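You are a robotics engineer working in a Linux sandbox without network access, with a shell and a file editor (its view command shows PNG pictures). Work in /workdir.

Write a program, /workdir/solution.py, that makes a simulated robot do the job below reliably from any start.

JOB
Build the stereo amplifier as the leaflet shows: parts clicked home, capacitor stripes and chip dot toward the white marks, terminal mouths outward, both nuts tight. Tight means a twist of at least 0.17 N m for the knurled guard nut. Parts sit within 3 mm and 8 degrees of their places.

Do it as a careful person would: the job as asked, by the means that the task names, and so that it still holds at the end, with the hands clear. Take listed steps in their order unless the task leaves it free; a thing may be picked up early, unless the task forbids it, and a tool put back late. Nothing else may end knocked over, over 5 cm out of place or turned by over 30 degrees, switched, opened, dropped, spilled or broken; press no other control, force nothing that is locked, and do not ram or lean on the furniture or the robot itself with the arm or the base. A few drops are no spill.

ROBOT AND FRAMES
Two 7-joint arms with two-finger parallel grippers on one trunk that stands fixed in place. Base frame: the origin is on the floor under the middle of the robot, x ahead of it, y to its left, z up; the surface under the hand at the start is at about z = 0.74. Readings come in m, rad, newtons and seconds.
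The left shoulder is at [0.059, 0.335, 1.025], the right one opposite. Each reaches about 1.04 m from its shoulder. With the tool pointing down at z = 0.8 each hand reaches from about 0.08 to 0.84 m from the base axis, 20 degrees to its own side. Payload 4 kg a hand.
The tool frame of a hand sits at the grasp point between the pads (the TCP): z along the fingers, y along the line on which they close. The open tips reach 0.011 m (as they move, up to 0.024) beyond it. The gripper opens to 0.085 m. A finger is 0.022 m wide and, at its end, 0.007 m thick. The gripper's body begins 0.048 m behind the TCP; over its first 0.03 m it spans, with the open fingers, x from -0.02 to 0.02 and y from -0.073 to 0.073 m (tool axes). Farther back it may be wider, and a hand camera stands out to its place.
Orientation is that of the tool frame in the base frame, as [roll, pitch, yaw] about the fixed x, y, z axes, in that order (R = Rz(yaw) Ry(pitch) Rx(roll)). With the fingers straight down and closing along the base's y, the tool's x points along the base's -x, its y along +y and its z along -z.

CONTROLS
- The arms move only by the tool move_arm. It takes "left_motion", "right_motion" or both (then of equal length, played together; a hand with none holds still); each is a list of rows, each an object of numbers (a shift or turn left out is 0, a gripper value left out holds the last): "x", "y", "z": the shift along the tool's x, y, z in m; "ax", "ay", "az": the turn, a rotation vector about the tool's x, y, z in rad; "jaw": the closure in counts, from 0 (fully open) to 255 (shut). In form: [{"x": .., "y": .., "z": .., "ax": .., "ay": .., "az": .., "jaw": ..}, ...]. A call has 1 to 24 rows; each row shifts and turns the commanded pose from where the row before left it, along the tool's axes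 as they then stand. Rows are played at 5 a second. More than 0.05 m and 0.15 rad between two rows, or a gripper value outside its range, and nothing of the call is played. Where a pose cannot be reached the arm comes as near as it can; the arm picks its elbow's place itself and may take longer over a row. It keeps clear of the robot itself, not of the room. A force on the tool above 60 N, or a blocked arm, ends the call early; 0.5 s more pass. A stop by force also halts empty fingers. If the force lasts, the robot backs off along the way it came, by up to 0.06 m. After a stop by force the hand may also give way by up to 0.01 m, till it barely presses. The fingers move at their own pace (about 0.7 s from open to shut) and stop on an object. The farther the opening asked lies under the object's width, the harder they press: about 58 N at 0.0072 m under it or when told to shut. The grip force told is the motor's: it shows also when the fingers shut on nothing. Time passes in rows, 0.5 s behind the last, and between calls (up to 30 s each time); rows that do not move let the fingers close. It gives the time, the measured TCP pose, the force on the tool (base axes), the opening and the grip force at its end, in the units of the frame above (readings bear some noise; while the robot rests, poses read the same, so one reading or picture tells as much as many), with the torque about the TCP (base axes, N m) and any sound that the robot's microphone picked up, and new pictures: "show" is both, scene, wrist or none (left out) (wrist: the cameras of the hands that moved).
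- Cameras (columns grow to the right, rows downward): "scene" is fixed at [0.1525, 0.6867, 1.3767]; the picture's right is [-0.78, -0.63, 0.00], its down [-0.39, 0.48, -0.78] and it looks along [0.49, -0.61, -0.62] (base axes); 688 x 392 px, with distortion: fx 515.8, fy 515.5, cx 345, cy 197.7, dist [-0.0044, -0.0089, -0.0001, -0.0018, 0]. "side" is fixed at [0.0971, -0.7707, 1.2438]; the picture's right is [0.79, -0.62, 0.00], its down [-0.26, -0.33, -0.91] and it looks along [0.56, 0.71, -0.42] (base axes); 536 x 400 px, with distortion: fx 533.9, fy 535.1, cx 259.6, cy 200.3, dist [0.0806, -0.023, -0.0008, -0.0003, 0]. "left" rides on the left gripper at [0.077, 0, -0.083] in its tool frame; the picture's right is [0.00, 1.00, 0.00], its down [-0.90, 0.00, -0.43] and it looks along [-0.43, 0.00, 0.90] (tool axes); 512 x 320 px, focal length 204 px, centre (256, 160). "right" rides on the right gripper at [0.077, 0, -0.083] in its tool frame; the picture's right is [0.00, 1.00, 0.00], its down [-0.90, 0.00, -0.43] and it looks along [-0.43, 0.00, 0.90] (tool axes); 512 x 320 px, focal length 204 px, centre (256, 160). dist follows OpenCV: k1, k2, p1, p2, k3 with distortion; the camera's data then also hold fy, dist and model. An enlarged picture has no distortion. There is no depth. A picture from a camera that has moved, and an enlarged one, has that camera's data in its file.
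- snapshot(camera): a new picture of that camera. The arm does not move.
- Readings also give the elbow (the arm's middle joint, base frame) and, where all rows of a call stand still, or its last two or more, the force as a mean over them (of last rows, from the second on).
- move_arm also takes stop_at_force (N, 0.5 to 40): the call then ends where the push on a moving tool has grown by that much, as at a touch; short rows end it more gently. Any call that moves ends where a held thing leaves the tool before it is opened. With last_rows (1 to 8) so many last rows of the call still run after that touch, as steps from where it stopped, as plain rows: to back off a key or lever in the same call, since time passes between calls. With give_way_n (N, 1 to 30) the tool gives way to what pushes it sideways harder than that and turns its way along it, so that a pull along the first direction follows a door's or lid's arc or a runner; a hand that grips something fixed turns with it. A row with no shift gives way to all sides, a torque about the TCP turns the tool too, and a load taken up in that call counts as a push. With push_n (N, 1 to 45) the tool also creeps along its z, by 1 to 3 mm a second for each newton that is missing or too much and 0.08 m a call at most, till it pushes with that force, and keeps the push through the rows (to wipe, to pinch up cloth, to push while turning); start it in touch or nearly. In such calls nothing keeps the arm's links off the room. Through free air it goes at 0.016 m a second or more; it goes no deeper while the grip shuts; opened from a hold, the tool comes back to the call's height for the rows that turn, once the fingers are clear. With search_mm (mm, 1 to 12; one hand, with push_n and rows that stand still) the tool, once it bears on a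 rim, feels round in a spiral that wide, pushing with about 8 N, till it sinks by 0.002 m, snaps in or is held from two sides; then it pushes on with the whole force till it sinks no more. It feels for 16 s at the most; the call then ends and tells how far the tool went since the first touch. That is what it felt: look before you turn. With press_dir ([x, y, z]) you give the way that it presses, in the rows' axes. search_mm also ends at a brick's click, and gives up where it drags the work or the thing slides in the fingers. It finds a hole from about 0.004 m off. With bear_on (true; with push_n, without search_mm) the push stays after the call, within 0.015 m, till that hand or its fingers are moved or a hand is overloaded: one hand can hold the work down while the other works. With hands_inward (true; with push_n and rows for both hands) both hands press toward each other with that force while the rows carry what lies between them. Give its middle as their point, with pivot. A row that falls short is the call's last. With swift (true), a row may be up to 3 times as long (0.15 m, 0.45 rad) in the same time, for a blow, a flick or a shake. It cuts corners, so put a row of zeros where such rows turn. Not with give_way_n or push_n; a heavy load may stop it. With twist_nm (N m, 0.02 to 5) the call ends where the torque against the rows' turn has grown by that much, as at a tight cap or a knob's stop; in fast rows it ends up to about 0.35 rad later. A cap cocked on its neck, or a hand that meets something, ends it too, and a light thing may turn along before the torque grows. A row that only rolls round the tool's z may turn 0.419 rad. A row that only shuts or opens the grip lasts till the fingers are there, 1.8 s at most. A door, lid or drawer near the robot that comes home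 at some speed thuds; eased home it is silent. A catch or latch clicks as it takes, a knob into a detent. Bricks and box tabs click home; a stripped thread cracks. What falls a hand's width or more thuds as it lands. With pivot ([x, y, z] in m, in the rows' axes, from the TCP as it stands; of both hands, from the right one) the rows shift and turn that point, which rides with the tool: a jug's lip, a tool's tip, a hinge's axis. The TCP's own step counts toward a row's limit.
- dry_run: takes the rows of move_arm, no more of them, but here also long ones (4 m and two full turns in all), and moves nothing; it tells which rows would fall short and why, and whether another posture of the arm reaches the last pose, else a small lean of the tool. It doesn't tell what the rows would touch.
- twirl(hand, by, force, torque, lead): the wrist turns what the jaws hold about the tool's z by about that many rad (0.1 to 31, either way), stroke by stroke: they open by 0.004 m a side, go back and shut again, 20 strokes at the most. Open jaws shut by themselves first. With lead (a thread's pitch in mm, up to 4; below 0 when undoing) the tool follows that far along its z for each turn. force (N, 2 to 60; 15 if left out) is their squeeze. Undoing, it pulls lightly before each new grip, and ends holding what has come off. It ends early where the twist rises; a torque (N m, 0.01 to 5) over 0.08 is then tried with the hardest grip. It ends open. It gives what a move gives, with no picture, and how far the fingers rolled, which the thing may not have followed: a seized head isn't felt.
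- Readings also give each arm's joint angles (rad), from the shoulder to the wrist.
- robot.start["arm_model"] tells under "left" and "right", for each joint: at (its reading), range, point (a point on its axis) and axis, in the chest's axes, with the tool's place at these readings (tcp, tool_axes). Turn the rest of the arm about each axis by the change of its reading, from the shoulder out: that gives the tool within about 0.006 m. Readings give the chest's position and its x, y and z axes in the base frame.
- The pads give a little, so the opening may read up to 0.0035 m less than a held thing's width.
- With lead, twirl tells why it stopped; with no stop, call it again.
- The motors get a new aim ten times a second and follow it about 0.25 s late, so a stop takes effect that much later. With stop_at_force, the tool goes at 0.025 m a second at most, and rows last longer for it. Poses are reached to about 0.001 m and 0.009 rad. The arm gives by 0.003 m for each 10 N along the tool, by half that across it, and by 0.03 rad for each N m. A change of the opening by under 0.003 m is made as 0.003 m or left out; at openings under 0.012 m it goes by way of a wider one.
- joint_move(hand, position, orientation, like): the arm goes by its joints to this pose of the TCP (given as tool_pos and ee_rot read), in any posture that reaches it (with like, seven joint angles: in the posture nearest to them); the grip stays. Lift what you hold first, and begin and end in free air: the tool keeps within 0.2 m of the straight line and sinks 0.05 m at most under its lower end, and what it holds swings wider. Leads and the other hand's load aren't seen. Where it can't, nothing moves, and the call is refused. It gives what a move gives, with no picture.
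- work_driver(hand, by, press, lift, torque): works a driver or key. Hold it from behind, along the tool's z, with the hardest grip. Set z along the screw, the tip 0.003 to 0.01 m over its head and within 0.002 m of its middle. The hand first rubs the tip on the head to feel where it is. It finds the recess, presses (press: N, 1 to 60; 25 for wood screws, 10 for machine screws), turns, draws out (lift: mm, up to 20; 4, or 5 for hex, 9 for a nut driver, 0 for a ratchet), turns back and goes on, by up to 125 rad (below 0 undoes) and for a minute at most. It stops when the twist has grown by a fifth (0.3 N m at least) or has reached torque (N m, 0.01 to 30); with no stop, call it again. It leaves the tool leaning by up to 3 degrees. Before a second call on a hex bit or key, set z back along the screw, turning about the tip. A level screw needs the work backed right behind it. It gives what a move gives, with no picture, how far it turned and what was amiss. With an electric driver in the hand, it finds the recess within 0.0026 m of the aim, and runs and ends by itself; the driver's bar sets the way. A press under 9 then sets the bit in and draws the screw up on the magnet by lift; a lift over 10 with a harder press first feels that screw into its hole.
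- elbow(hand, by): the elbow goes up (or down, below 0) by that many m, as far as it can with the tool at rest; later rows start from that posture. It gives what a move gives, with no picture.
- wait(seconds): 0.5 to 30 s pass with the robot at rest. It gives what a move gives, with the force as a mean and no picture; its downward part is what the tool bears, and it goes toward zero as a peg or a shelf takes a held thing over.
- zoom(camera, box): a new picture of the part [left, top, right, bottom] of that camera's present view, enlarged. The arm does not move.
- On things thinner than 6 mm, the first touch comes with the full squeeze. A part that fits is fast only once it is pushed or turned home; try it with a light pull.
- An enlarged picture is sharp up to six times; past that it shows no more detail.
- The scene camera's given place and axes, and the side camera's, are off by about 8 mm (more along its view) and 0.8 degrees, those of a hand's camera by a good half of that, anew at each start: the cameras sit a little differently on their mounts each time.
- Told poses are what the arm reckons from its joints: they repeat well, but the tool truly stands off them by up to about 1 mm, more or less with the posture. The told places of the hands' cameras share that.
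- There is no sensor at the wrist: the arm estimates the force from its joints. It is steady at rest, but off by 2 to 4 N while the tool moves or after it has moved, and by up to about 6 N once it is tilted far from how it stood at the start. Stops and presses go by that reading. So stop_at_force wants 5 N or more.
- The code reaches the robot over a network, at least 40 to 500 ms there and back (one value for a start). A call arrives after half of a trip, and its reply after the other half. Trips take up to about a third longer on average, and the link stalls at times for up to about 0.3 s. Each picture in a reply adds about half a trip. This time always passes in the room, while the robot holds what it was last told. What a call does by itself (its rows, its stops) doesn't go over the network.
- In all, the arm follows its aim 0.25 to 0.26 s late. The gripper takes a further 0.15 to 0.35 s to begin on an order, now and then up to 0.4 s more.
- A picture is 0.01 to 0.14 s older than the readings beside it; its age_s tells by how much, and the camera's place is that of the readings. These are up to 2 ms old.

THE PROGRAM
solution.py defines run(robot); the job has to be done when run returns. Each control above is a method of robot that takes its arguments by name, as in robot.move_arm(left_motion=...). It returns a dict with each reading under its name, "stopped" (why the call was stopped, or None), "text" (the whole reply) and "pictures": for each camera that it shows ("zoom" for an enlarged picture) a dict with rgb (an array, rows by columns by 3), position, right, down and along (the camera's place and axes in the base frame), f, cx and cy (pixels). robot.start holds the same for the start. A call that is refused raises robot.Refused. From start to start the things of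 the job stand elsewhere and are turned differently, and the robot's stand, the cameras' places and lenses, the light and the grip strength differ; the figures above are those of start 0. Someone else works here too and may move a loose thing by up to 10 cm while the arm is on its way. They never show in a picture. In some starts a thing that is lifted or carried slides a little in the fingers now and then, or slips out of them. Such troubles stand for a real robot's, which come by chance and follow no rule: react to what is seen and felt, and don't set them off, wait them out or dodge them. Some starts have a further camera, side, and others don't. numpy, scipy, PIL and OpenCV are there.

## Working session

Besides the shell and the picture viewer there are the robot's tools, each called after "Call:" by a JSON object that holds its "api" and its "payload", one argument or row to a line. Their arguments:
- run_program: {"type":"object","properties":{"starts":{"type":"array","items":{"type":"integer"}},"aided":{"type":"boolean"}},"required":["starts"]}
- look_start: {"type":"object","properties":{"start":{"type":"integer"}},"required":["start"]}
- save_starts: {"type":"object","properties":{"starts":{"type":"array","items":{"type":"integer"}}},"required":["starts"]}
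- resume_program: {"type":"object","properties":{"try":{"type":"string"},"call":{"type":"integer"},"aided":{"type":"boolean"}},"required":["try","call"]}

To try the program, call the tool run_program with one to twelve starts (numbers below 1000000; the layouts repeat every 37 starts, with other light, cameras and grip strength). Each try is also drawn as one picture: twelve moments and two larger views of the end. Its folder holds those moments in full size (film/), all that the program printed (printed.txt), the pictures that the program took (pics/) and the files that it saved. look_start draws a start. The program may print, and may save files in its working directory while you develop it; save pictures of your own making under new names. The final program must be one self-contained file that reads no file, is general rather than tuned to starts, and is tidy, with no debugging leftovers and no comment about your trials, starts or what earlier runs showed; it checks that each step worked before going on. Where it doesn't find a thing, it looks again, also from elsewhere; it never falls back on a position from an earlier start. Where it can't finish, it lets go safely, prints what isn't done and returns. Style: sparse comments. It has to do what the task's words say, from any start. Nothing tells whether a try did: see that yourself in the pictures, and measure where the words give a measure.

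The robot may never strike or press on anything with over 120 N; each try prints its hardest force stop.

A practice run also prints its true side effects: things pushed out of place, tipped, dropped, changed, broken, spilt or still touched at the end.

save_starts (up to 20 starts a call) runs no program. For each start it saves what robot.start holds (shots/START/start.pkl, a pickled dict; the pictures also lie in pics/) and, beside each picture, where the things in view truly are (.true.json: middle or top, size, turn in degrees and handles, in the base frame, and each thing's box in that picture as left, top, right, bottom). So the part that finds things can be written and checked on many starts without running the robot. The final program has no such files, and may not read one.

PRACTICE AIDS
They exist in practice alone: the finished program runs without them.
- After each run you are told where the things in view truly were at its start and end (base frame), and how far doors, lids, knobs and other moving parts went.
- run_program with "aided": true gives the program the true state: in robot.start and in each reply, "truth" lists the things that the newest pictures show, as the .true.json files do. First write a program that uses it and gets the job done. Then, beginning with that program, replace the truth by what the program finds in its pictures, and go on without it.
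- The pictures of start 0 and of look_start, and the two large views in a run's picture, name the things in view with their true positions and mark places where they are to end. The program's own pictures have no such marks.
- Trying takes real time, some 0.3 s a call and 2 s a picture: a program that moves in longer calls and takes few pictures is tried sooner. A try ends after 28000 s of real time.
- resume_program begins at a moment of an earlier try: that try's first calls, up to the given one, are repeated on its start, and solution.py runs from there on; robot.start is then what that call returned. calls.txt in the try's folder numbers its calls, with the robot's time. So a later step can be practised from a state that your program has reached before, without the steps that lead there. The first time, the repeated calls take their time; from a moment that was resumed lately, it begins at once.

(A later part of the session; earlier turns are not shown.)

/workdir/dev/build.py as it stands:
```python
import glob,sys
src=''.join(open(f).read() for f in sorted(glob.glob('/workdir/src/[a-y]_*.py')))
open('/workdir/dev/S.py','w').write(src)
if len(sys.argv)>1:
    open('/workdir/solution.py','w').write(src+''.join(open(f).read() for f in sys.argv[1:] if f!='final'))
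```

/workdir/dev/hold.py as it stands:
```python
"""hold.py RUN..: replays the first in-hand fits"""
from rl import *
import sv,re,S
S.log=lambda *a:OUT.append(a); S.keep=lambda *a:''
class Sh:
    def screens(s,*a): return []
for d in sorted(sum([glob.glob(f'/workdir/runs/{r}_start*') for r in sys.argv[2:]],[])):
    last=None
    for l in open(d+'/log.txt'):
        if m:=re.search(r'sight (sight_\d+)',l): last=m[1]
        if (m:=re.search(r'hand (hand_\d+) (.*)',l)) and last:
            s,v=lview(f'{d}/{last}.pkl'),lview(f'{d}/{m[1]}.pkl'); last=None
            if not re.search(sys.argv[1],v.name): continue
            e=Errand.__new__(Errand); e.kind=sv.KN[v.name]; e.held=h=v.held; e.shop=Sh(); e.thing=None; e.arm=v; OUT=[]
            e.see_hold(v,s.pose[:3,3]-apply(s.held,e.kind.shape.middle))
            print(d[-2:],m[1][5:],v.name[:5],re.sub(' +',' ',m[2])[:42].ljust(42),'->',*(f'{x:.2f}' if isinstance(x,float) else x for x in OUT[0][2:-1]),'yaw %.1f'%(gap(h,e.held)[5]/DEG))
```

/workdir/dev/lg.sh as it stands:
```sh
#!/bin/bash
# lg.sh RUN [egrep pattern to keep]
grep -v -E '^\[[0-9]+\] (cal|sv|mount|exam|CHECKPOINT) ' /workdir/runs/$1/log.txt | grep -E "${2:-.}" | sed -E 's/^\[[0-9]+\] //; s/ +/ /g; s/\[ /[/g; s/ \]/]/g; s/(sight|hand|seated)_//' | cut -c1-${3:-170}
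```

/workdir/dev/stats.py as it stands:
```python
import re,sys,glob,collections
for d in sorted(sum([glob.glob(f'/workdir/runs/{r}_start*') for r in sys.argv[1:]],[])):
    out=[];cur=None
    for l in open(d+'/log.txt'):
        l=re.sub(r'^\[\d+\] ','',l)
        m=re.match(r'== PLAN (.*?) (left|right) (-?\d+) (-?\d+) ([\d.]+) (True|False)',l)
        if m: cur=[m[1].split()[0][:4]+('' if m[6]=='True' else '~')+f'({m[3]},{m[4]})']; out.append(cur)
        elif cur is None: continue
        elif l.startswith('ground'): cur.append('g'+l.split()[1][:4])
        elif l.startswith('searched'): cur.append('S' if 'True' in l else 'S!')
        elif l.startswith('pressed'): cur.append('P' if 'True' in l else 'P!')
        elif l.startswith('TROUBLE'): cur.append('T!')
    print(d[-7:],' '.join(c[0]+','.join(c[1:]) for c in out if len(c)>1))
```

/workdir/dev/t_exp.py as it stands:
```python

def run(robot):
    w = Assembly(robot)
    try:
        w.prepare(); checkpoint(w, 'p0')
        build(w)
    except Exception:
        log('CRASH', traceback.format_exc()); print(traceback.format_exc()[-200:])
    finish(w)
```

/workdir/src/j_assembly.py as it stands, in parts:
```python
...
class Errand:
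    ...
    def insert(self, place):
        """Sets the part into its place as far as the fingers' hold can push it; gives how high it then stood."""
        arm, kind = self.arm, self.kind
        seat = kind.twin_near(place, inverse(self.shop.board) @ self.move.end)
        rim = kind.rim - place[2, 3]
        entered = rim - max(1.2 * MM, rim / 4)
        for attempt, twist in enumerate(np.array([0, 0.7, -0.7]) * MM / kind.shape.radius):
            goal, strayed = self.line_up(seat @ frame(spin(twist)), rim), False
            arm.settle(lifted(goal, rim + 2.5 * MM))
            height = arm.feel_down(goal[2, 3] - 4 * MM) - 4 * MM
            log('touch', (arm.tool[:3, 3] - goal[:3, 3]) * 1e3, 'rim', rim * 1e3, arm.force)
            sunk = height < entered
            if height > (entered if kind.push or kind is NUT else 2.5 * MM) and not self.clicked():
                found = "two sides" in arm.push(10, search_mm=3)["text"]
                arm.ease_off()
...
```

View /tmp/a.png

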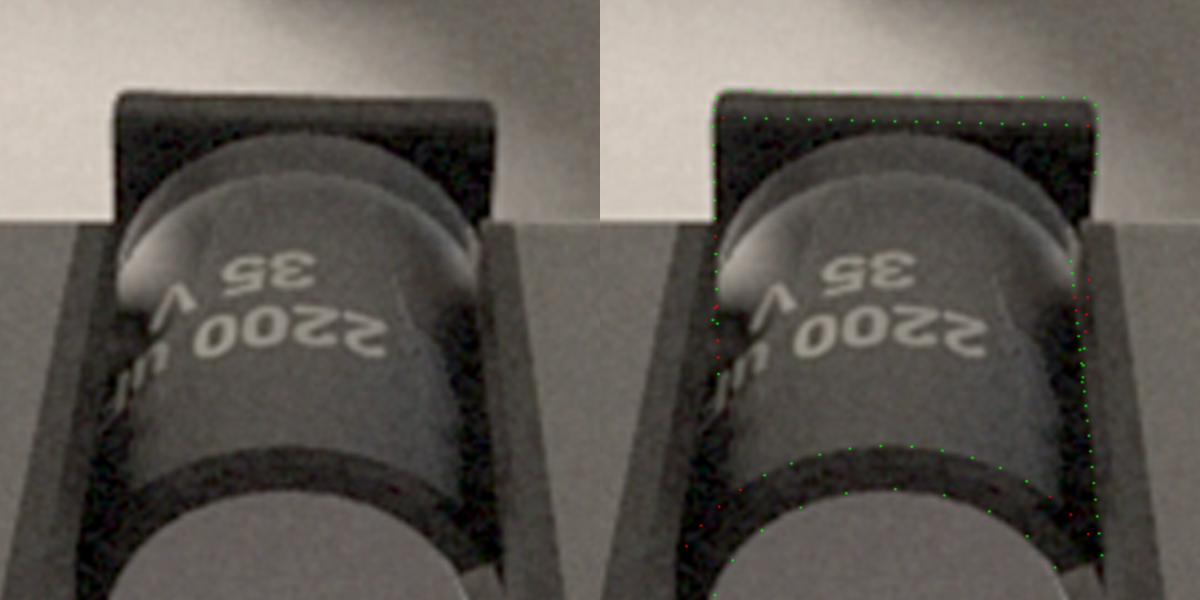

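```bash
cd /workdir/dev; sed -i 's/\[0, 0.7, -0.7\]/[0, 0.9, -0.9]/' ../src/j_assembly.py; python3 build.py t_log.py t_exp.py; python3 lint.py | head -3
```

```text
unused globals ['_calls', 'restore', 'run']
unused methods []
unused attrs []
```

Call:
{"api": "run_program", "payload": {
  "starts": [29,1,2,3,4,5,6,9,10,11,13,14]
}}

```text
start 29: the program ran to its end; ended at 2268 s after 1231 calls; force stops 0; side effects: none; picture: runs/018_start29/film.png
truly, at the start (base frame, m): amplifier chassis middle [0.621, -0.05, 0.787], turned -90.0 degrees; spacer sleeve middle [0.718, -0.363, 0.769], turned 29.0 degrees; spacer sleeve middle [0.863, -0.312, 0.761], turned -25.0 degrees; heat sink middle [0.767, 0.284, 0.759], turned 59.0 degrees; guard plate middle [0.756, -0.05, 0.762], turned -90.0 degrees; amplifier chip middle [0.542, 0.149, 0.754], turned 37.0 degrees; relay middle [0.688, 0.385, 0.748], turned 104.0 degrees; blade fuse middle [0.832, 0.211, 0.743], turned 2.0 degrees; smoothing capacitor middle [0.767, 0.15, 0.759], turned 96.0 degrees; output choke middle [0.765, 0.226, 0.755], turned 77.0 degrees; terminal block middle [0.592, -0.253, 0.755], turned -180.0 degrees; small tone knob middle [0.535, -0.292, 0.756], turned 173.0 degrees; knurled guard nut middle [0.471, -0.099, 0.746], turned 109.0 degrees; smoothing capacitor middle [0.481, 0.339, 0.751], turned 113.0 degrees; output choke middle [0.703, 0.169, 0.755], turned 145.0 degrees; terminal block middle [0.678, -0.355, 0.755], turned 118.0 degrees
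truly, at the end (base frame, m): amplifier chassis middle [0.621, -0.05, 0.787], turned -90.0 degrees; spacer sleeve middle [0.669, 0.001, 0.789], turned 120.0 degrees; spacer sleeve middle [0.668, -0.193, 0.789], turned 53.0 degrees; heat sink middle [0.669, -0.096, 0.794], turned 90.0 degrees; guard plate middle [0.668, -0.096, 0.812], turned -90.0 degrees; amplifier chip middle [0.669, -0.096, 0.777], turned -90.0 degrees; relay middle [0.621, -0.095, 0.778], turned -91.0 degrees; blade fuse middle [0.621, -0.01, 0.778], turned -90.0 degrees; smoothing capacitor middle [0.669, -0.035, 0.787], turned -90.0 degrees; output choke middle [0.621, -0.137, 0.777], turned 180.0 degrees; terminal block middle [0.62, -0.185, 0.779], turned -90.0 degrees; small tone knob middle [0.571, -0.071, 0.783], turned 128.0 degrees; knurled guard nut middle [0.669, -0.193, 0.821], turned -150.0 degrees; smoothing capacitor middle [0.669, -0.157, 0.787], turned -90.0 degrees; output choke middle [0.621, -0.053, 0.777], turned 90.0 degrees; terminal block middle [0.571, -0.185, 0.779], turned -90.0 degrees
doubts []

start 1: the program ran to its end; ended at 2369 s after 1193 calls; force stops 0; side effects: none; picture: runs/018_start1/film.png
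truly, at the start (base frame, m): amplifier chassis middle [0.571, 0.1, 0.787], turned -90.0 degrees; spacer sleeve middle [0.555, -0.109, 0.769], turned 169.0 degrees; spacer sleeve middle [0.65, -0.179, 0.769], turned 150.0 degrees; heat sink middle [0.831, 0.466, 0.751], turned 180.0 degrees; guard plate middle [0.706, 0.1, 0.762], turned -90.0 degrees; amplifier chip middle [0.758, 0.37, 0.746], turned 120.0 degrees; relay middle [0.827, 0.339, 0.748], turned 30.0 degrees; blade fuse middle [0.469, 0.357, 0.747], turned -53.0 degrees; smoothing capacitor middle [0.656, 0.533, 0.751], turned 12.0 degrees; output choke middle [0.505, 0.514, 0.747], turned -143.0 degrees; terminal block middle [0.739, -0.24, 0.755], turned -36.0 degrees; small tone knob middle [0.481, -0.339, 0.748], turned -1.0 degrees; knurled guard nut middle [0.733, -0.343, 0.746], turned 104.0 degrees; smoothing capacitor middle [0.517, 0.385, 0.759], turned -153.0 degrees; output choke middle [0.721, 0.312, 0.755], turned -150.0 degrees; terminal block middle [0.381, -0.05, 0.747], turned 131.0 degrees
truly, at the end (base frame, m): amplifier chassis middle [0.571, 0.1, 0.787], turned -90.0 degrees; spacer sleeve middle [0.619, 0.151, 0.789], turned -41.0 degrees; spacer sleeve middle [0.619, -0.043, 0.789], turned -155.0 degrees; heat sink middle [0.619, 0.054, 0.794], turned 90.0 degrees; guard plate middle [0.618, 0.053, 0.812], turned -90.0 degrees; amplifier chip middle [0.619, 0.054, 0.777], turned -90.0 degrees; relay middle [0.571, 0.055, 0.778], turned 90.0 degrees; blade fuse middle [0.571, 0.139, 0.778], turned -91.0 degrees; smoothing capacitor middle [0.619, -0.007, 0.787], turned -90.0 degrees; output choke middle [0.571, 0.013, 0.777], turned -90.0 degrees; terminal block middle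 [0.521, -0.035, 0.779], turned -91.0 degrees; small tone knob middle [0.521, 0.079, 0.783], turned 27.0 degrees; knurled guard nut middle [0.619, -0.043, 0.821], turned 57.0 degrees; smoothing capacitor middle [0.619, 0.115, 0.787], turned -90.0 degrees; output choke middle [0.571, 0.097, 0.777], turned 0.0 degrees; terminal block middle [0.571, -0.035, 0.779], turned -91.0 degrees
doubts []

start 2: the program ran to its end; ended at 2230 s after 1198 calls; force stops 0; side effects: none; picture: runs/018_start2/film.png
truly, at the start (base frame, m): amplifier chassis middle [0.571, -0.05, 0.787], turned -90.0 degrees; spacer sleeve middle [0.417, -0.457, 0.761], turned -38.0 degrees; spacer sleeve middle [0.575, -0.264, 0.769], turned 65.0 degrees; heat sink middle [0.507, 0.308, 0.759], turned 134.0 degrees; guard plate middle [0.706, -0.05, 0.762], turned -90.0 degrees; amplifier chip middle [0.441, -0.161, 0.746], turned -42.0 degrees; relay middle [0.615, 0.382, 0.748], turned 108.0 degrees; blade fuse middle [0.471, 0.164, 0.746], turned -94.0 degrees; smoothing capacitor middle [0.536, 0.384, 0.751], turned -5.0 degrees; output choke middle [0.725, 0.173, 0.755], turned -161.0 degrees; terminal block middle [0.772, -0.341, 0.747], turned -8.0 degrees; small tone knob middle [0.711, -0.22, 0.756], turned -77.0 degrees; knurled guard nut middle [0.628, -0.388, 0.754], turned -105.0 degrees; smoothing capacitor middle [0.835, 0.272, 0.751], turned -141.0 degrees; output choke middle [0.586, 0.344, 0.748], turned -96.0 degrees; terminal block middle [0.607, -0.474, 0.747], turned -13.0 degrees
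truly, at the end (base frame, m): amplifier chassis middle [0.571, -0.05, 0.787], turned -90.0 degrees; spacer sleeve middle [0.619, -0.193, 0.789], turned 117.0 degrees; spacer sleeve middle [0.62, 0.001, 0.789], turned 127.0 degrees; heat sink middle [0.619, -0.095, 0.794], turned 90.0 degrees; guard plate middle [0.619, -0.095, 0.812], turned -90.0 degrees; amplifier chip middle [0.619, -0.096, 0.777], turned -90.0 degrees; relay middle [0.571, -0.095, 0.778], turned -90.0 degrees; blade fuse middle [0.571, -0.011, 0.778], turned 91.0 degrees; smoothing capacitor middle [0.619, -0.157, 0.787], turned -90.0 degrees; output choke middle [0.571, -0.053, 0.777], turned -180.0 degrees; terminal block middle [0.571, -0.185, 0.779], turned -90.0 degrees; small tone knob middle [0.521, -0.021, 0.783], turned 97.0 degrees; knurled guard nut middle [0.619, -0.193, 0.821], turned -88.0 degrees; smoothing capacitor middle [0.619, -0.035, 0.787], turned -90.0 degrees; output choke middle [0.571, -0.137, 0.777], turned -90.0 degrees; terminal block middle [0.521, -0.185, 0.779], turned -90.0 degrees
doubts []

start 3: the program ran to its end; ended at 2184 s after 1193 calls; force stops 0; side effects: none; picture: runs/018_start3/film.png
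truly, at the start (base frame, m): amplifier chassis middle [0.571, 0.15, 0.787], turned -90.0 degrees; spacer sleeve middle [0.531, -0.275, 0.761], turned -121.0 degrees; spacer sleeve middle [0.681, -0.013, 0.769], turned 143.0 degrees; heat sink middle [0.624, 0.575, 0.751], turned 3.0 degrees; guard plate middle [0.706, 0.15, 0.762], turned -90.0 degrees; amplifier chip middle [0.556, 0.504, 0.754], turned -163.0 degrees; relay middle [0.566, 0.409, 0.756], turned 170.0 degrees; blade fuse middle [0.397, 0.363, 0.743], turned -15.0 degrees; smoothing capacitor middle [0.469, 0.35, 0.757], turned 147.0 degrees; output choke middle [0.67, 0.343, 0.755], turned -70.0 degrees; terminal block middle [0.711, -0.143, 0.755], turned 150.0 degrees; small tone knob middle [0.414, -0.204, 0.748], turned 4.0 degrees; knurled guard nut middle [0.665, -0.138, 0.754], turned -72.0 degrees; smoothing capacitor middle [0.72, 0.483, 0.759], turned 151.0 degrees; output choke middle [0.688, 0.585, 0.747], turned 153.0 degrees; terminal block middle [0.806, -0.098, 0.747], turned 44.0 degrees
truly, at the end (base frame, m): amplifier chassis middle [0.57, 0.15, 0.787], turned -90.0 degrees; spacer sleeve middle [0.619, 0.007, 0.789], turned -97.0 degrees; spacer sleeve middle [0.619, 0.201, 0.789], turned 156.0 degrees; heat sink middle [0.618, 0.105, 0.794], turned 90.0 degrees; guard plate middle [0.618, 0.104, 0.812], turned -91.0 degrees; amplifier chip middle [0.618, 0.104, 0.777], turned -90.0 degrees; relay middle [0.57, 0.105, 0.778], turned -91.0 degrees; blade fuse middle [0.571, 0.189, 0.778], turned 90.0 degrees; smoothing capacitor middle [0.618, 0.165, 0.787], turned -90.0 degrees; output choke middle [0.57, 0.147, 0.777], turned 180.0 degrees; terminal block middle [0.57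, 0.015, 0.779], turned -91.0 degrees; small tone knob middle [0.521, 0.179, 0.783], turned 161.0 degrees; knurled guard nut middle [0.618, 0.007, 0.821], turned -75.0 degrees; smoothing capacitor middle [0.618, 0.043, 0.787], turned -91.0 degrees; output choke middle [0.57, 0.063, 0.777], turned 180.0 degrees; terminal block middle [0.52, 0.015, 0.779], turned -90.0 degrees
doubts []

start 4: the program ran to its end; ended at 2719 s after 1637 calls; force stops 0; side effects: none; picture: runs/018_start4/film.png
truly, at the start (base frame, m): amplifier chassis middle [0.621, -0.05, 0.787], turned -90.0 degrees; spacer sleeve middle [0.528, -0.308, 0.769], turned -142.0 degrees; spacer sleeve middle [0.664, -0.371, 0.769], turned 128.0 degrees; heat sink middle [0.367, 0.105, 0.751], turned -43.0 degrees; guard plate middle [0.756, -0.05, 0.762], turned -90.0 degrees; amplifier chip middle [0.843, 0.256, 0.746], turned -60.0 degrees; relay middle [0.791, 0.186, 0.756], turned 20.0 degrees; blade fuse middle [0.753, 0.377, 0.743], turned -173.0 degrees; smoothing capacitor middle [0.672, 0.388, 0.751], turned -94.0 degrees; output choke middle [0.527, 0.299, 0.755], turned 134.0 degrees; terminal block middle [0.774, -0.433, 0.751], turned -90.0 degrees; small tone knob middle [0.628, -0.395, 0.756], turned 39.0 degrees; knurled guard nut middle [0.69, -0.431, 0.75], turned 12.0 degrees; smoothing capacitor middle [0.581, 0.401, 0.751], turned -170.0 degrees; output choke middle [0.473, 0.302, 0.747], turned 26.0 degrees; terminal block middle [0.756, -0.366, 0.755], turned 165.0 degrees
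truly, at the end (base frame, m): amplifier chassis middle [0.618, -0.051, 0.787], turned -91.0 degrees; spacer sleeve middle [0.667, -0.001, 0.789], turned 3.0 degrees; spacer sleeve middle [0.663, -0.195, 0.789], turned -114.0 degrees; heat sink middle [0.665, -0.097, 0.794], turned -91.0 degrees; guard plate middle [0.665, -0.098, 0.812], turned -92.0 degrees; amplifier chip middle [0.665, -0.098, 0.777], turned -91.0 degrees; relay middle [0.617, -0.096, 0.778], turned -91.0 degrees; blade fuse middle [0.619, -0.012, 0.778], turned 89.0 degrees; smoothing capacitor middle [0.666, -0.037, 0.787], turned -91.0 degrees; output choke middle [0.618, -0.054, 0.777], turned 178.0 degrees; terminal block middle [0.565, -0.185, 0.779], turned -91.0 degrees; small tone knob middle [0.567, -0.071, 0.783], turned -161.0 degrees; knurled guard nut middle [0.663, -0.195, 0.821], turned -93.0 degrees; smoothing capacitor middle [0.664, -0.159, 0.787], turned -92.0 degrees; output choke middle [0.616, -0.138, 0.777], turned 179.0 degrees; terminal block middle [0.615, -0.186, 0.779], turned -91.0 degrees
doubts []

start 5: the program ran to its end; ended at 2127 s after 1183 calls; force stops 0; side effects: none; picture: runs/018_start5/film.png
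truly, at the start (base frame, m): amplifier chassis middle [0.571, 0.15, 0.787], turned -90.0 degrees; spacer sleeve middle [0.356, -0.075, 0.761], turned 143.0 degrees; spacer sleeve middle [0.602, -0.242, 0.761], turned 104.0 degrees; heat sink middle [0.43, 0.58, 0.751], turned 50.0 degrees; guard plate middle [0.706, 0.15, 0.762], turned -90.0 degrees; amplifier chip middle [0.456, 0.108, 0.748], turned 121.0 degrees; relay middle [0.722, 0.511, 0.756], turned -81.0 degrees; blade fuse middle [0.638, 0.461, 0.751], turned -36.0 degrees; smoothing capacitor middle [0.654, 0.37, 0.759], turned -149.0 degrees; output choke middle [0.642, 0.555, 0.747], turned 116.0 degrees; terminal block middle [0.432, 0.01, 0.747], turned -58.0 degrees; small tone knob middle [0.722, -0.132, 0.756], turned -99.0 degrees; knurled guard nut middle [0.639, -0.341, 0.746], turned 14.0 degrees; smoothing capacitor middle [0.593, 0.534, 0.755], turned 124.0 degrees; output choke middle [0.506, 0.392, 0.755], turned -163.0 degrees; terminal block middle [0.605, -0.297, 0.747], turned 59.0 degrees
truly, at the end (base frame, m): amplifier chassis middle [0.571, 0.15, 0.787], turned -90.0 degrees; spacer sleeve middle [0.619, 0.201, 0.789], turned -152.0 degrees; spacer sleeve middle [0.619, 0.007, 0.789], turned 100.0 degrees; heat sink middle [0.619, 0.104, 0.794], turned 90.0 degrees; guard plate middle [0.619, 0.104, 0.812], turned -90.0 degrees; amplifier chip middle [0.619, 0.104, 0.777], turned -90.0 degrees; relay middle [0.571, 0.105, 0.778], turned -90.0 degrees; blade fuse middle [0.571, 0.189, 0.778], turned 90.0 degrees; smoothing capacitor middle [0.619, 0.165, 0.787], turned -90.0 degrees; output choke middle [0.571, 0.063, 0.777], turned -90.0 degrees; terminal block middle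 [0.571, 0.015, 0.779], turned -90.0 degrees; small tone knob middle [0.521, 0.129, 0.783], turned 24.0 degrees; knurled guard nut middle [0.619, 0.007, 0.821], turned -169.0 degrees; smoothing capacitor middle [0.619, 0.043, 0.787], turned -1.0 degrees; output choke middle [0.571, 0.147, 0.777], turned 180.0 degrees; terminal block middle [0.521, 0.015, 0.779], turned -90.0 degrees
doubts []

start 6: the program ran to its end; ended at 1871 s after 1074 calls; force stops 0; side effects: none; picture: runs/018_start6/film.png
truly, at the start (base frame, m): amplifier chassis middle [0.621, 0.1, 0.787], turned -90.0 degrees; spacer sleeve middle [0.606, -0.124, 0.769], turned -54.0 degrees; spacer sleeve middle [0.507, -0.015, 0.761], turned -33.0 degrees; heat sink middle [0.473, 0.518, 0.751], turned 173.0 degrees; guard plate middle [0.756, 0.1, 0.762], turned -90.0 degrees; amplifier chip middle [0.617, 0.35, 0.754], turned -130.0 degrees; relay middle [0.922, 0.378, 0.748], turned 155.0 degrees; blade fuse middle [0.528, 0.318, 0.751], turned -6.0 degrees; smoothing capacitor middle [0.507, 0.253, 0.751], turned 0.0 degrees; output choke middle [0.683, 0.343, 0.755], turned 164.0 degrees; terminal block middle [0.664, -0.088, 0.755], turned -169.0 degrees; small tone knob middle [0.487, 0.045, 0.748], turned -42.0 degrees; knurled guard nut middle [0.652, -0.278, 0.75], turned -66.0 degrees; smoothing capacitor middle [0.674, 0.393, 0.759], turned -112.0 degrees; output choke middle [0.608, 0.517, 0.747], turned 11.0 degrees; terminal block middle [0.702, -0.326, 0.747], turned -54.0 degrees
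truly, at the end (base frame, m): amplifier chassis middle [0.621, 0.1, 0.787], turned -90.0 degrees; spacer sleeve middle [0.669, -0.043, 0.789], turned -28.0 degrees; spacer sleeve middle [0.669, 0.151, 0.789], turned 95.0 degrees; heat sink middle [0.67, 0.054, 0.794], turned 90.0 degrees; guard plate middle [0.67, 0.053, 0.812], turned -90.0 degrees; amplifier chip middle [0.669, 0.054, 0.776], turned -90.0 degrees; relay middle [0.621, 0.055, 0.778], turned 90.0 degrees; blade fuse middle [0.621, 0.139, 0.778], turned 90.0 degrees; smoothing capacitor middle [0.669, 0.115, 0.787], turned -90.0 degrees; output choke middle [0.621, 0.097, 0.777], turned 0.0 degrees; terminal block middle [0.621, -0.035, 0.779], turned -89.0 degrees; small tone knob middle [0.571, 0.129, 0.783], turned 93.0 degrees; knurled guard nut middle [0.669, -0.043, 0.821], turned -123.0 degrees; smoothing capacitor middle [0.669, -0.007, 0.787], turned -90.0 degrees; output choke middle [0.621, 0.013, 0.777], turned 0.0 degrees; terminal block middle [0.571, -0.035, 0.779], turned -90.0 degrees
doubts []

start 9: the program ran to its end; ended at 2772 s after 1332 calls; force stops 0; side effects: none; picture: runs/018_start9/film.png
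truly, at the start (base frame, m): amplifier chassis middle [0.571, 0.1, 0.787], turned -90.0 degrees; spacer sleeve middle [0.696, -0.033, 0.769], turned 7.0 degrees; spacer sleeve middle [0.641, -0.094, 0.769], turned -168.0 degrees; heat sink middle [0.525, 0.493, 0.756], turned -103.0 degrees; guard plate middle [0.706, 0.1, 0.762], turned -90.0 degrees; amplifier chip middle [0.587, 0.528, 0.746], turned -128.0 degrees; relay middle [0.765, 0.357, 0.749], turned 152.0 degrees; blade fuse middle [0.525, 0.392, 0.751], turned -20.0 degrees; smoothing capacitor middle [0.64, 0.423, 0.759], turned -158.0 degrees; output choke middle [0.429, 0.059, 0.747], turned -43.0 degrees; terminal block middle [0.731, -0.038, 0.755], turned -33.0 degrees; small tone knob middle [0.656, -0.301, 0.748], turned 41.0 degrees; knurled guard nut middle [0.7, -0.186, 0.754], turned 28.0 degrees; smoothing capacitor middle [0.757, 0.27, 0.754], turned -23.0 degrees; output choke middle [0.81, 0.388, 0.747], turned -141.0 degrees; terminal block middle [0.574, -0.13, 0.755], turned 177.0 degrees
truly, at the end (base frame, m): amplifier chassis middle [0.571, 0.101, 0.787], turned -90.0 degrees; spacer sleeve middle [0.618, 0.151, 0.789], turned 157.0 degrees; spacer sleeve middle [0.619, -0.042, 0.789], turned -164.0 degrees; heat sink middle [0.619, 0.054, 0.794], turned 90.0 degrees; guard plate middle [0.618, 0.054, 0.812], turned 90.0 degrees; amplifier chip middle [0.619, 0.055, 0.777], turned -90.0 degrees; relay middle [0.571, 0.056, 0.778], turned 89.0 degrees; blade fuse middle [0.571, 0.139, 0.778], turned 90.0 degrees; smoothing capacitor middle [0.619, -0.006, 0.787], turned -90.0 degrees; output choke middle [0.571, 0.098, 0.777], turned -1.0 degrees; terminal block middle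 [0.571, -0.034, 0.779], turned -90.0 degrees; small tone knob middle [0.521, 0.08, 0.783], turned -159.0 degrees; knurled guard nut middle [0.619, -0.042, 0.821], turned -33.0 degrees; smoothing capacitor middle [0.619, 0.116, 0.787], turned -90.0 degrees; output choke middle [0.571, 0.014, 0.777], turned 180.0 degrees; terminal block middle [0.521, -0.034, 0.779], turned -90.0 degrees
doubts []

start 10: the program ran to its end; ended at 1871 s after 1048 calls; force stops 0; side effects: none; picture: runs/018_start10/film.png
truly, at the start (base frame, m): amplifier chassis middle [0.571, 0.05, 0.787], turned -90.0 degrees; spacer sleeve middle [0.7, -0.107, 0.769], turned -92.0 degrees; spacer sleeve middle [0.64, -0.297, 0.769], turned -34.0 degrees; heat sink middle [0.834, 0.308, 0.751], turned 145.0 degrees; guard plate middle [0.706, 0.05, 0.762], turned -90.0 degrees; amplifier chip middle [0.569, 0.364, 0.754], turned -134.0 degrees; relay middle [0.515, 0.378, 0.756], turned 101.0 degrees; blade fuse middle [0.764, 0.097, 0.743], turned -87.0 degrees; smoothing capacitor middle [0.804, 0.381, 0.751], turned 74.0 degrees; output choke middle [0.614, 0.475, 0.747], turned -82.0 degrees; terminal block middle [0.677, -0.336, 0.747], turned -100.0 degrees; small tone knob middle [0.738, -0.3, 0.756], turned 24.0 degrees; knurled guard nut middle [0.713, -0.38, 0.746], turned 165.0 degrees; smoothing capacitor middle [0.731, 0.402, 0.759], turned 68.0 degrees; output choke middle [0.406, 0.353, 0.747], turned 109.0 degrees; terminal block middle [0.556, -0.139, 0.755], turned 149.0 degrees
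truly, at the end (base frame, m): amplifier chassis middle [0.571, 0.05, 0.787], turned -90.0 degrees; spacer sleeve middle [0.619, 0.101, 0.789], turned -38.0 degrees; spacer sleeve middle [0.619, -0.093, 0.789], turned 159.0 degrees; heat sink middle [0.62, 0.004, 0.794], turned 90.0 degrees; guard plate middle [0.619, 0.004, 0.812], turned -90.0 degrees; amplifier chip middle [0.619, 0.004, 0.777], turned -90.0 degrees; relay middle [0.571, 0.005, 0.778], turned 90.0 degrees; blade fuse middle [0.571, 0.089, 0.778], turned 90.0 degrees; smoothing capacitor middle [0.619, -0.057, 0.787], turned -90.0 degrees; output choke middle [0.571, -0.037, 0.777], turned 180.0 degrees; terminal block middle [0.521, -0.085, 0.779], turned -90.0 degrees; small tone knob middle [0.521, 0.029, 0.783], turned 158.0 degrees; knurled guard nut middle [0.619, -0.093, 0.821], turned 135.0 degrees; smoothing capacitor middle [0.619, 0.065, 0.787], turned -90.0 degrees; output choke middle [0.571, 0.047, 0.777], turned 90.0 degrees; terminal block middle [0.571, -0.085, 0.779], turned -90.0 degrees
doubts []

start 11: the program ran to its end; ended at 1859 s after 1065 calls; force stops 0; side effects: none; picture: runs/018_start11/film.png
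truly, at the start (base frame, m): amplifier chassis middle [0.571, 0.15, 0.787], turned -90.0 degrees; spacer sleeve middle [0.449, 0.109, 0.761], turned 163.0 degrees; spacer sleeve middle [0.801, -0.18, 0.761], turned -148.0 degrees; heat sink middle [0.707, 0.372, 0.759], turned -122.0 degrees; guard plate middle [0.706, 0.15, 0.762], turned -90.0 degrees; amplifier chip middle [0.324, 0.313, 0.746], turned 39.0 degrees; relay middle [0.621, 0.473, 0.756], turned -31.0 degrees; blade fuse middle [0.473, 0.516, 0.749], turned -125.0 degrees; smoothing capacitor middle [0.535, 0.56, 0.751], turned 0.0 degrees; output choke middle [0.421, 0.209, 0.747], turned -153.0 degrees; terminal block middle [0.384, -0.153, 0.747], turned 159.0 degrees; small tone knob middle [0.786, -0.142, 0.748], turned -22.0 degrees; knurled guard nut middle [0.555, -0.052, 0.754], turned 134.0 degrees; smoothing capacitor middle [0.656, 0.57, 0.751], turned 47.0 degrees; output choke middle [0.825, 0.515, 0.747], turned -35.0 degrees; terminal block middle [0.796, -0.275, 0.747], turned -134.0 degrees
truly, at the end (base frame, m): amplifier chassis middle [0.571, 0.15, 0.787], turned -90.0 degrees; spacer sleeve middle [0.619, 0.201, 0.789], turned 157.0 degrees; spacer sleeve middle [0.619, 0.007, 0.789], turned -68.0 degrees; heat sink middle [0.619, 0.104, 0.794], turned 90.0 degrees; guard plate middle [0.618, 0.104, 0.812], turned 90.0 degrees; amplifier chip middle [0.618, 0.104, 0.776], turned -90.0 degrees; relay middle [0.571, 0.105, 0.778], turned 89.0 degrees; blade fuse middle [0.571, 0.189, 0.778], turned 90.0 degrees; smoothing capacitor middle [0.619, 0.165, 0.787], turned -90.0 degrees; output choke middle [0.571, 0.147, 0.777], turned -90.0 degrees; terminal block middle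 [0.571, 0.015, 0.779], turned -91.0 degrees; small tone knob middle [0.521, 0.179, 0.783], turned 61.0 degrees; knurled guard nut middle [0.619, 0.201, 0.821], turned -158.0 degrees; smoothing capacitor middle [0.619, 0.043, 0.787], turned -91.0 degrees; output choke middle [0.571, 0.063, 0.777], turned 180.0 degrees; terminal block middle [0.521, 0.015, 0.779], turned -90.0 degrees
doubts []

start 13: the program ran to its end; ended at 3038 s after 2345 calls; force stops 0; side effects: none; picture: runs/018_start13/film.png
truly, at the start (base frame, m): amplifier chassis middle [0.571, 0.0, 0.787], turned -90.0 degrees; spacer sleeve middle [0.527, -0.363, 0.769], turned -131.0 degrees; spacer sleeve middle [0.739, -0.323, 0.769], turned -153.0 degrees; heat sink middle [0.76, 0.344, 0.755], turned 87.0 degrees; guard plate middle [0.706, 0.0, 0.762], turned -90.0 degrees; amplifier chip middle [0.611, 0.212, 0.754], turned -99.0 degrees; relay middle [0.441, 0.442, 0.748], turned 149.0 degrees; blade fuse middle [0.386, 0.413, 0.743], turned 164.0 degrees; smoothing capacitor middle [0.529, 0.264, 0.759], turned 90.0 degrees; output choke middle [0.593, 0.431, 0.747], turned -48.0 degrees; terminal block middle [0.49, -0.294, 0.755], turned -176.0 degrees; small tone knob middle [0.564, -0.416, 0.748], turned -124.0 degrees; knurled guard nut middle [0.79, -0.291, 0.746], turned -148.0 degrees; smoothing capacitor middle [0.57, 0.337, 0.759], turned 36.0 degrees; output choke middle [0.731, 0.236, 0.755], turned 72.0 degrees; terminal block middle [0.732, -0.142, 0.755], turned 109.0 degrees
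truly, at the end (base frame, m): amplifier chassis middle [0.571, 0.0, 0.787], turned -90.0 degrees; spacer sleeve middle [0.619, 0.051, 0.789], turned 6.0 degrees; spacer sleeve middle [0.658, 0.007, 0.754], turned -2.0 degrees; heat sink middle [0.619, -0.045, 0.794], turned 90.0 degrees; guard plate middle [0.706, 0.0, 0.762], turned -90.0 degrees; amplifier chip middle [0.619, -0.046, 0.777], turned -90.0 degrees; relay middle [0.571, -0.045, 0.778], turned -90.0 degrees; blade fuse middle [0.571, 0.039, 0.778], turned 90.0 degrees; smoothing capacitor middle [0.619, 0.015, 0.787], turned -90.0 degrees; output choke middle [0.571, -0.087, 0.777], turned 90.0 degrees; terminal block middle [0.521, -0.135, 0.779], turned -90.0 degrees; small tone knob middle [0.564, -0.416, 0.748], turned -124.0 degrees; knurled guard nut middle [0.79, -0.291, 0.746], turned -148.0 degrees; smoothing capacitor middle [0.619, -0.107, 0.787], turned -90.0 degrees; output choke middle [0.571, -0.003, 0.777], turned 0.0 degrees; terminal block middle [0.571, -0.135, 0.779], turned -91.0 degrees
ine 2238, in build_in
    last = self.next_move(kind, place)
  File "solution.py", line 2199, in next_move
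    raise Stuck(f"no {kind.name} is to be found")
<run_path>.Stuck: no sleeve is to be found

doubts []

start 14: the program ran to its end; ended at 2283 s after 1328 calls; force stops 0; side effects: none; picture: runs/018_start14/film.png
truly, at the start (base frame, m): amplifier chassis middle [0.621, 0.1, 0.787], turned -90.0 degrees; spacer sleeve middle [0.848, -0.203, 0.761], turned -118.0 degrees; spacer sleeve middle [0.781, -0.31, 0.761], turned -134.0 degrees; heat sink middle [0.648, 0.361, 0.759], turned -17.0 degrees; guard plate middle [0.756, 0.1, 0.762], turned -90.0 degrees; amplifier chip middle [0.791, 0.407, 0.754], turned 0.0 degrees; relay middle [0.712, 0.307, 0.756], turned 10.0 degrees; blade fuse middle [0.579, 0.318, 0.751], turned 47.0 degrees; smoothing capacitor middle [0.766, 0.29, 0.759], turned 143.0 degrees; output choke middle [0.732, 0.423, 0.755], turned -162.0 degrees; terminal block middle [0.526, -0.171, 0.755], turned -177.0 degrees; small tone knob middle [0.768, -0.184, 0.756], turned -51.0 degrees; knurled guard nut middle [0.667, -0.282, 0.75], turned 2.0 degrees; smoothing capacitor middle [0.521, 0.515, 0.751], turned -15.0 degrees; output choke middle [0.651, 0.538, 0.747], turned 110.0 degrees; terminal block middle [0.625, -0.13, 0.755], turned 117.0 degrees
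truly, at the end (base frame, m): amplifier chassis middle [0.621, 0.1, 0.787], turned -90.0 degrees; spacer sleeve middle [0.67, 0.151, 0.789], turned -41.0 degrees; spacer sleeve middle [0.668, -0.043, 0.789], turned -149.0 degrees; heat sink middle [0.669, 0.054, 0.794], turned 90.0 degrees; guard plate middle [0.669, 0.053, 0.812], turned -91.0 degrees; amplifier chip middle [0.669, 0.054, 0.777], turned -90.0 degrees; relay middle [0.621, 0.055, 0.778], turned 90.0 degrees; blade fuse middle [0.621, 0.139, 0.778], turned 90.0 degrees; smoothing capacitor middle [0.669, 0.115, 0.787], turned -90.0 degrees; output choke middle [0.621, 0.097, 0.777], turned 0.0 degrees; terminal block middle [0.571, -0.035, 0.779], turned -90.0 degrees; small tone knob middle [0.571, 0.079, 0.783], turned 25.0 degrees; knurled guard nut middle [0.669, -0.043, 0.821], turned 115.0 degrees; smoothing capacitor middle [0.669, -0.007, 0.787], turned -90.0 degrees; output choke middle [0.621, 0.013, 0.777], turned 90.0 degrees; terminal block middle [0.621, -0.035, 0.779], turned -91.0 degrees
doubts []
```

```bash
cd /workdir/dev; python3 stats.py 018 | sed -E 's/g-?[0-9.]+,?//g; s/ [a-z]+~?\([-0-9,]+\)( |$)/ /g; s/ [a-z]+~?\([-0-9,]+\)( |$)/ /g' ; for s in 1 2 3 4 5 6 9 10 11 13 14 29; do echo "== $s"; ./lg.sh 018_start$s 'TROUBLE|DRAG|DOUBTS \[.+\]|CRASH' 110 | sed 's/TROUBLE //' | tr '\n' ';'; echo; done
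```

```text
_start1 rela(-30,-30)T!,T! rela(40,40)P fuse(60,-30)T! fuse(-15,10)P term(50,-40)P capa(60,-30)S capa(60,-30)P nut~(0,0)T! nut~(-30,60)T! nut(0,0)S 
start10 rela(0,0)P fuse(60,-30)P term(50,-40)P capa(60,-30)P slee(0,0)T! tone(0,0)
start11 rela(0,0)P fuse(60,-30)P term(50,-40)P term(60,-30)P chok(30,30)P capa(60,-30)P slee(20,20)S nut(0,0)S tone(10,10)S tone(0,0)S
start13 rela(0,0)P fuse(40,-50)P capa(0,0)T! capa(0,0)P heat(1,20)S slee(10,10)T!
start14 rela(0,0)S,P fuse(60,-30)P term(50,-40)T! term(0,0)P chok(0,0)P capa(-10,-10)S!,S!,S!,T!,T! capa(60,-30)P heat(0,0)S,P! slee(20,20)S,T! volu(0,0)P 
_start2 rela(0,0)T! rela(0,0)P fuse(60,-30)P term(50,-40)T! chok(0,0)P chok(60,-30)P slee(0,0)S nut(0,0)S volu(0,0)P tone(0,0)T!,T! tone(0,0)T! 
start29 rela(10,10)P fuse~(20,20)T! fuse(60,-30)P term(-30,60)S,T! capa~(-30,60)T! tone(0,0)S 
_start3 rela(0,0)P fuse(60,-30)P term(60,-30) capa~(26,30)T! capa(0,0)T! slee(0,0)S nut(0,0)T! nut(0,0)S volu(0,0)S,P tone(0,0)S,P
_start4 rela(20,20)P fuse(40,-50)P chip(-30,-30)P term(50,-40)T! term(60,-30)S,P chok(0,0)P chok(10,10)S capa(-10,-10)P,T!,T!,T!,T! capa(60,-30)S,P heat(0,0)S slee(10,10)S slee(0,0)S guar(-30,-30)S nut(0,0)S tone(0,0)S
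_start5 fuse(50,-40)P term(50,-40)P term~(0,0)T! capa~(40,-50)T! capa~(40,-50)T! capa(60,-30)S capa(55,-20)S,T! nut~(10,10)T! nut(0,0)S tone(10,10)P
_start6 rela(30,30)P fuse(40,-50)P term(60,-30) capa(60,-30)P nut(53,0)S tone(0,0)
_start9 rela(50,-40)T! rela~(0,0)T! rela(60,-30)T! rela(-40,50)P fuse(40,-50)P chip(10,10)P term(50,-40)T! term(-30,60)P chok(20,20)S slee(11,20)S volu(0,0)P tone(-20,-20)S 
== 1
Gone the fingers didn't close on the relay as they should [249.6 295.1 3.3];DRAG relay [310.7 276.2 -19.3] [-60.6 35. 0.];Gone the relay has been drawn out [236.1 312.3 -3.1];Trouble the fuse sits askew [35.4 65.5 90.4];Gone the part slipped out [33.7 -159.1 45.3];Gone the part slipped out [-162.5 -129. 29.];
== 2
Gone the part slipped out [25.9 293.2 94.5];Gone the terminal isn't where it was [-186.9 -13.6 48.2];Blocked the right hand didn't get where it should [-50. 74.6 52.6];Blocked the right hand didn't get where it should [-51.9 74.2 70.8];Gone the tone knob isn't where it was [141.1 -122.3 61.9];
== 3
Blocked the fingers met something beside the capacitor [-111.1 240.1 21.9];Gone the part slipped out [-78.8 -128.7 127.2];Blocked the fingers met something beside the nut [93.9 -241.1 15.9];
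== 4
Gone the terminal isn't where it was [-186.8 25.9 47.2];DRAG capacitor [-42.6 497.9 -14.7] [-35. -60.6 0.];Gone the capacitor has been drawn out [-83.1 436. -1.];DRAG capacitor [-43.3 498.3 -14.8] [-35. -60.6 0.];Gone the capacitor has been drawn out [-83. 436.4 -1.1];DRAG capacitor [-43.8 501. -14.5] [-35. -60.6 0.];Gone the capacitor has been drawn out [-83.6 439.6 -0.8];DRAG capacitor [-40.7 503.4 -15.6] [-35. -60.6 0.];Gone the capacitor has been drawn out [-81.6 441.1 -1.];
== 5
Gone the part slipped out [-115.5 -231.3 58.5];OutOfReach the left hand didn't get where it should [-150.4 31.9 90.5];Blocked the left hand didn't get where it should [-175.4 25.7 93.4];Trouble the capacitor sits askew [81.6 -51. 101.3];Gone the part slipped out [-138.3 -171.5 30.2];
== 6
DRAG relay [302.1 323.2 -20.5] [-35. 60.6 0.];Gone the relay has been drawn out [253.5 384.3 10.];
== 9
Gone the part slipped out [-19.4 -33.1 75.3];Gone the part slipped out [-53.3 -70.8 59.5];Gone the part slipped out [-157.2 -145. 72.4];Gone the part slipped out [-1.2 -107.7 57.9];
== 10
Gone the part slipped out [67.6 -300.3 76.];
== 11

== 13
Gone the part slipped out [-112.1 112.7 81.8];Gone the part slipped out [61.2 51.7 126.3];CRASH Traceback (most recent call last):;
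== 14
Gone the part slipped out [-7.9 -108.1 58.8];Trouble the capacitor doesn't go in [44.4 -69. 49.5];Gone the part slipped out [-88.9 -30.2 64.];Shifted the board isn't where it was [43. 93.9 102.4];
== 29
Gone the part slipped out [-67. 194.9 77.5];Trouble the terminal sits askew [-24.7 -64.7 92.8];Gone the part slipped out [-169.9 273.8 38.5];
```

```bash
cd /workdir/dev; grep 'exam.*capac' ../runs/018_start5/log.txt | cut -c1-100; ./lg.sh 018_start5 | sed -n '/CKPT p7/,/CKPT p9/p' | grep -E 'PLAN|sight|hand|touch|search|pushed|grip|TROUB|seated|put' | cut -c1-130
```

```text
[298] exam [ 85.6 266.2 -16. ] close_019 capacitor 0.74 93.88 28.94
[305] exam [ 81.5 266.4 -10.7] close_020 capacitor 0.82 123.00 48.33
[346] exam [ 23.2 431.  -16. ] close_025 capacitor 0.67 40.28 22.04
[358] exam [ 21.  429.8 -14.6] close_026 capacitor 0.79 96.82 30.08
== PLAN capacitor left 40 -50 3.84 False [83.2 265.8 -8.8] [-200. -10. -28.]
sight 010 0.79 104.50 [-0.5 -0.6 0.1] [-0. 0.5 0.2]
grip 22.00 22.00 [0.2 -1.3 0.8] [0.4 -0.9 -0.] 56.20
hand 018 0.80 0.80 0 [0.6 0.5 1.1] -0.37 22.00
FOLLOW [-87.3 -23.8 26.6 79.2 27.8 730.1] [-0.9 0.7 1.4] [1.5 2.1 2.5 1.9 -1.3 2. -3.1] left hand out of reach, approached as far 
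TROUBLE OutOfReach the left hand didn't get where it should [-150.4 31.9 90.5]
hand 019 0.81 0.81 0 [0. -0.1 -0.] -0.23 22.00
put [-0.2 -0.8 0.6] [-0.6 0.4 3.8]
== PLAN capacitor left 40 -50 3.94 False [83.2 265. -7.7] [-200. -10. -28.]
sight 011 0.81 106.60 [-0.8 0.3 -0.] [-0.1 0. 0.2]
grip 22.00 22.00 [0.9 0.2 1.4] [0.3 -0.4 0.2] 56.30
hand 020 0.82 0.82 0 [0.3 0.3 0.1] -0.42 22.00
TROUBLE Blocked the left hand didn't get where it should [-175.4 25.7 93.4]
hand 021 0.83 0.83 0 [0. -0. 0.] -0.12 22.00
put [-0.7 0. 0.7] [-0.6 0.8 3.]
== PLAN capacitor left 0 0 1.75 False [82.5 265.1 -7.8] [-211.1 2.5 -16.6]
sight 012 0.85 135.20 [-0.4 0.6 0.] [-0.3 0. 0.2]
grip 34.10 33.80 [0.5 -0.9 1.7] [0.1 -0. -0.6] 56.70
hand 022 0.85 0.85 0 [0.2 0.4 0.5] 0.14 34.10
hand 023 0.86 0.86 0 [0. 0. -0.] 0.14 34.10
put [0.6 -1.3 0.6] [-0.8 0.1 2.1]
== PLAN capacitor right 60 -30 4.38 True [-199.5 -11.3 -16.] [48. 61. 2.]
sight 013 0.84 104.11 [-1.4 -0.2 0.2] [-0.1 -0.5 0.1]
grip 22.00 22.00 [-0.1 -0.6 2.2] [0.2 0.4 -0.4] 46.20
hand 024 0.84 0.84 0 [-0.9 -0. 1.3] 0.22 22.00
hand 025 0.57 0.57 0 [0. 0.2 -0.2] -0.43 22.00
touch [0.4 -0.6 4.6] rim 3.80 [-0.6 -2.8 2.1]
 push 10 {'search_mm': 3} [46.5 43.7 44.4] F [-0.6 0.1 9.6] the right tool went since the first touch: [-0.0032, -0.0021, -0.0026]
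searched True [-2.1 -2.8 1.9]
pushed True [-2.4 -1.1 -0.9]
== PLAN capacitor left 55 -20 4.70 True [22.3 429.2 -13.1] [48. -61. 2.]
sight 014 0.87 118.44 [0.2 0.3 -0.2] [-0.2 -0.9 0.2]
grip 22.00 22.00 [-2.5 2.8 -0.3] [-0. -0.5 -0.5] 57.20
hand 026 0.78 0.78 0 [0.6 0. 1.2] 0.22 22.00
hand 027 0.51 0.51 0 [0.1 0.1 0.] -0.28 21.60
touch [-0.2 -0.6 3.8] rim 3.80 [-1.1 -0.1 0.2]
 push 10 {'search_mm': 3} [45. -70.8 48.] F [-0.2 0. 7.6] the left tool went since the first touch: [-0.0033, 0.0017, 0.0001] | st
searched True [-4.1 1. 4.]
pushed False [-3.9 1. 3.8]
seated 004 0.43 6.78 [-0.4 0.9 1.4] [-0.8 3.5 -6.5] False
seated 005 0.69 31.26 [-2.8 0. 2.8] [-9.1 8.5 -99.] False
TROUBLE Trouble the capacitor sits askew [81.6 -51. 101.3]
== PLAN capacitor left -2 10 2.78 True [48.4 -61.1 21.2] [48. -61. 2.]
sight 015 0.77 57.94 [0.6 -0.4 0.1] [0.9 -0.7 5.1]
grip 22.00 22.00 [-0.2 -0.5 2.] [1. -0.3 -0.3] 56.70
hand 028 0.82 0.82 0 [0.6 -0. 0.] 0.30 22.00
hand 029 0.65 0.65 0 [0. -0.2 0.] 0.28 22.00
touch [0.2 -0.2 2.4] rim 3.80 [0.7 0.2 1.]
pushed True [0.1 0.3 0.7]
```

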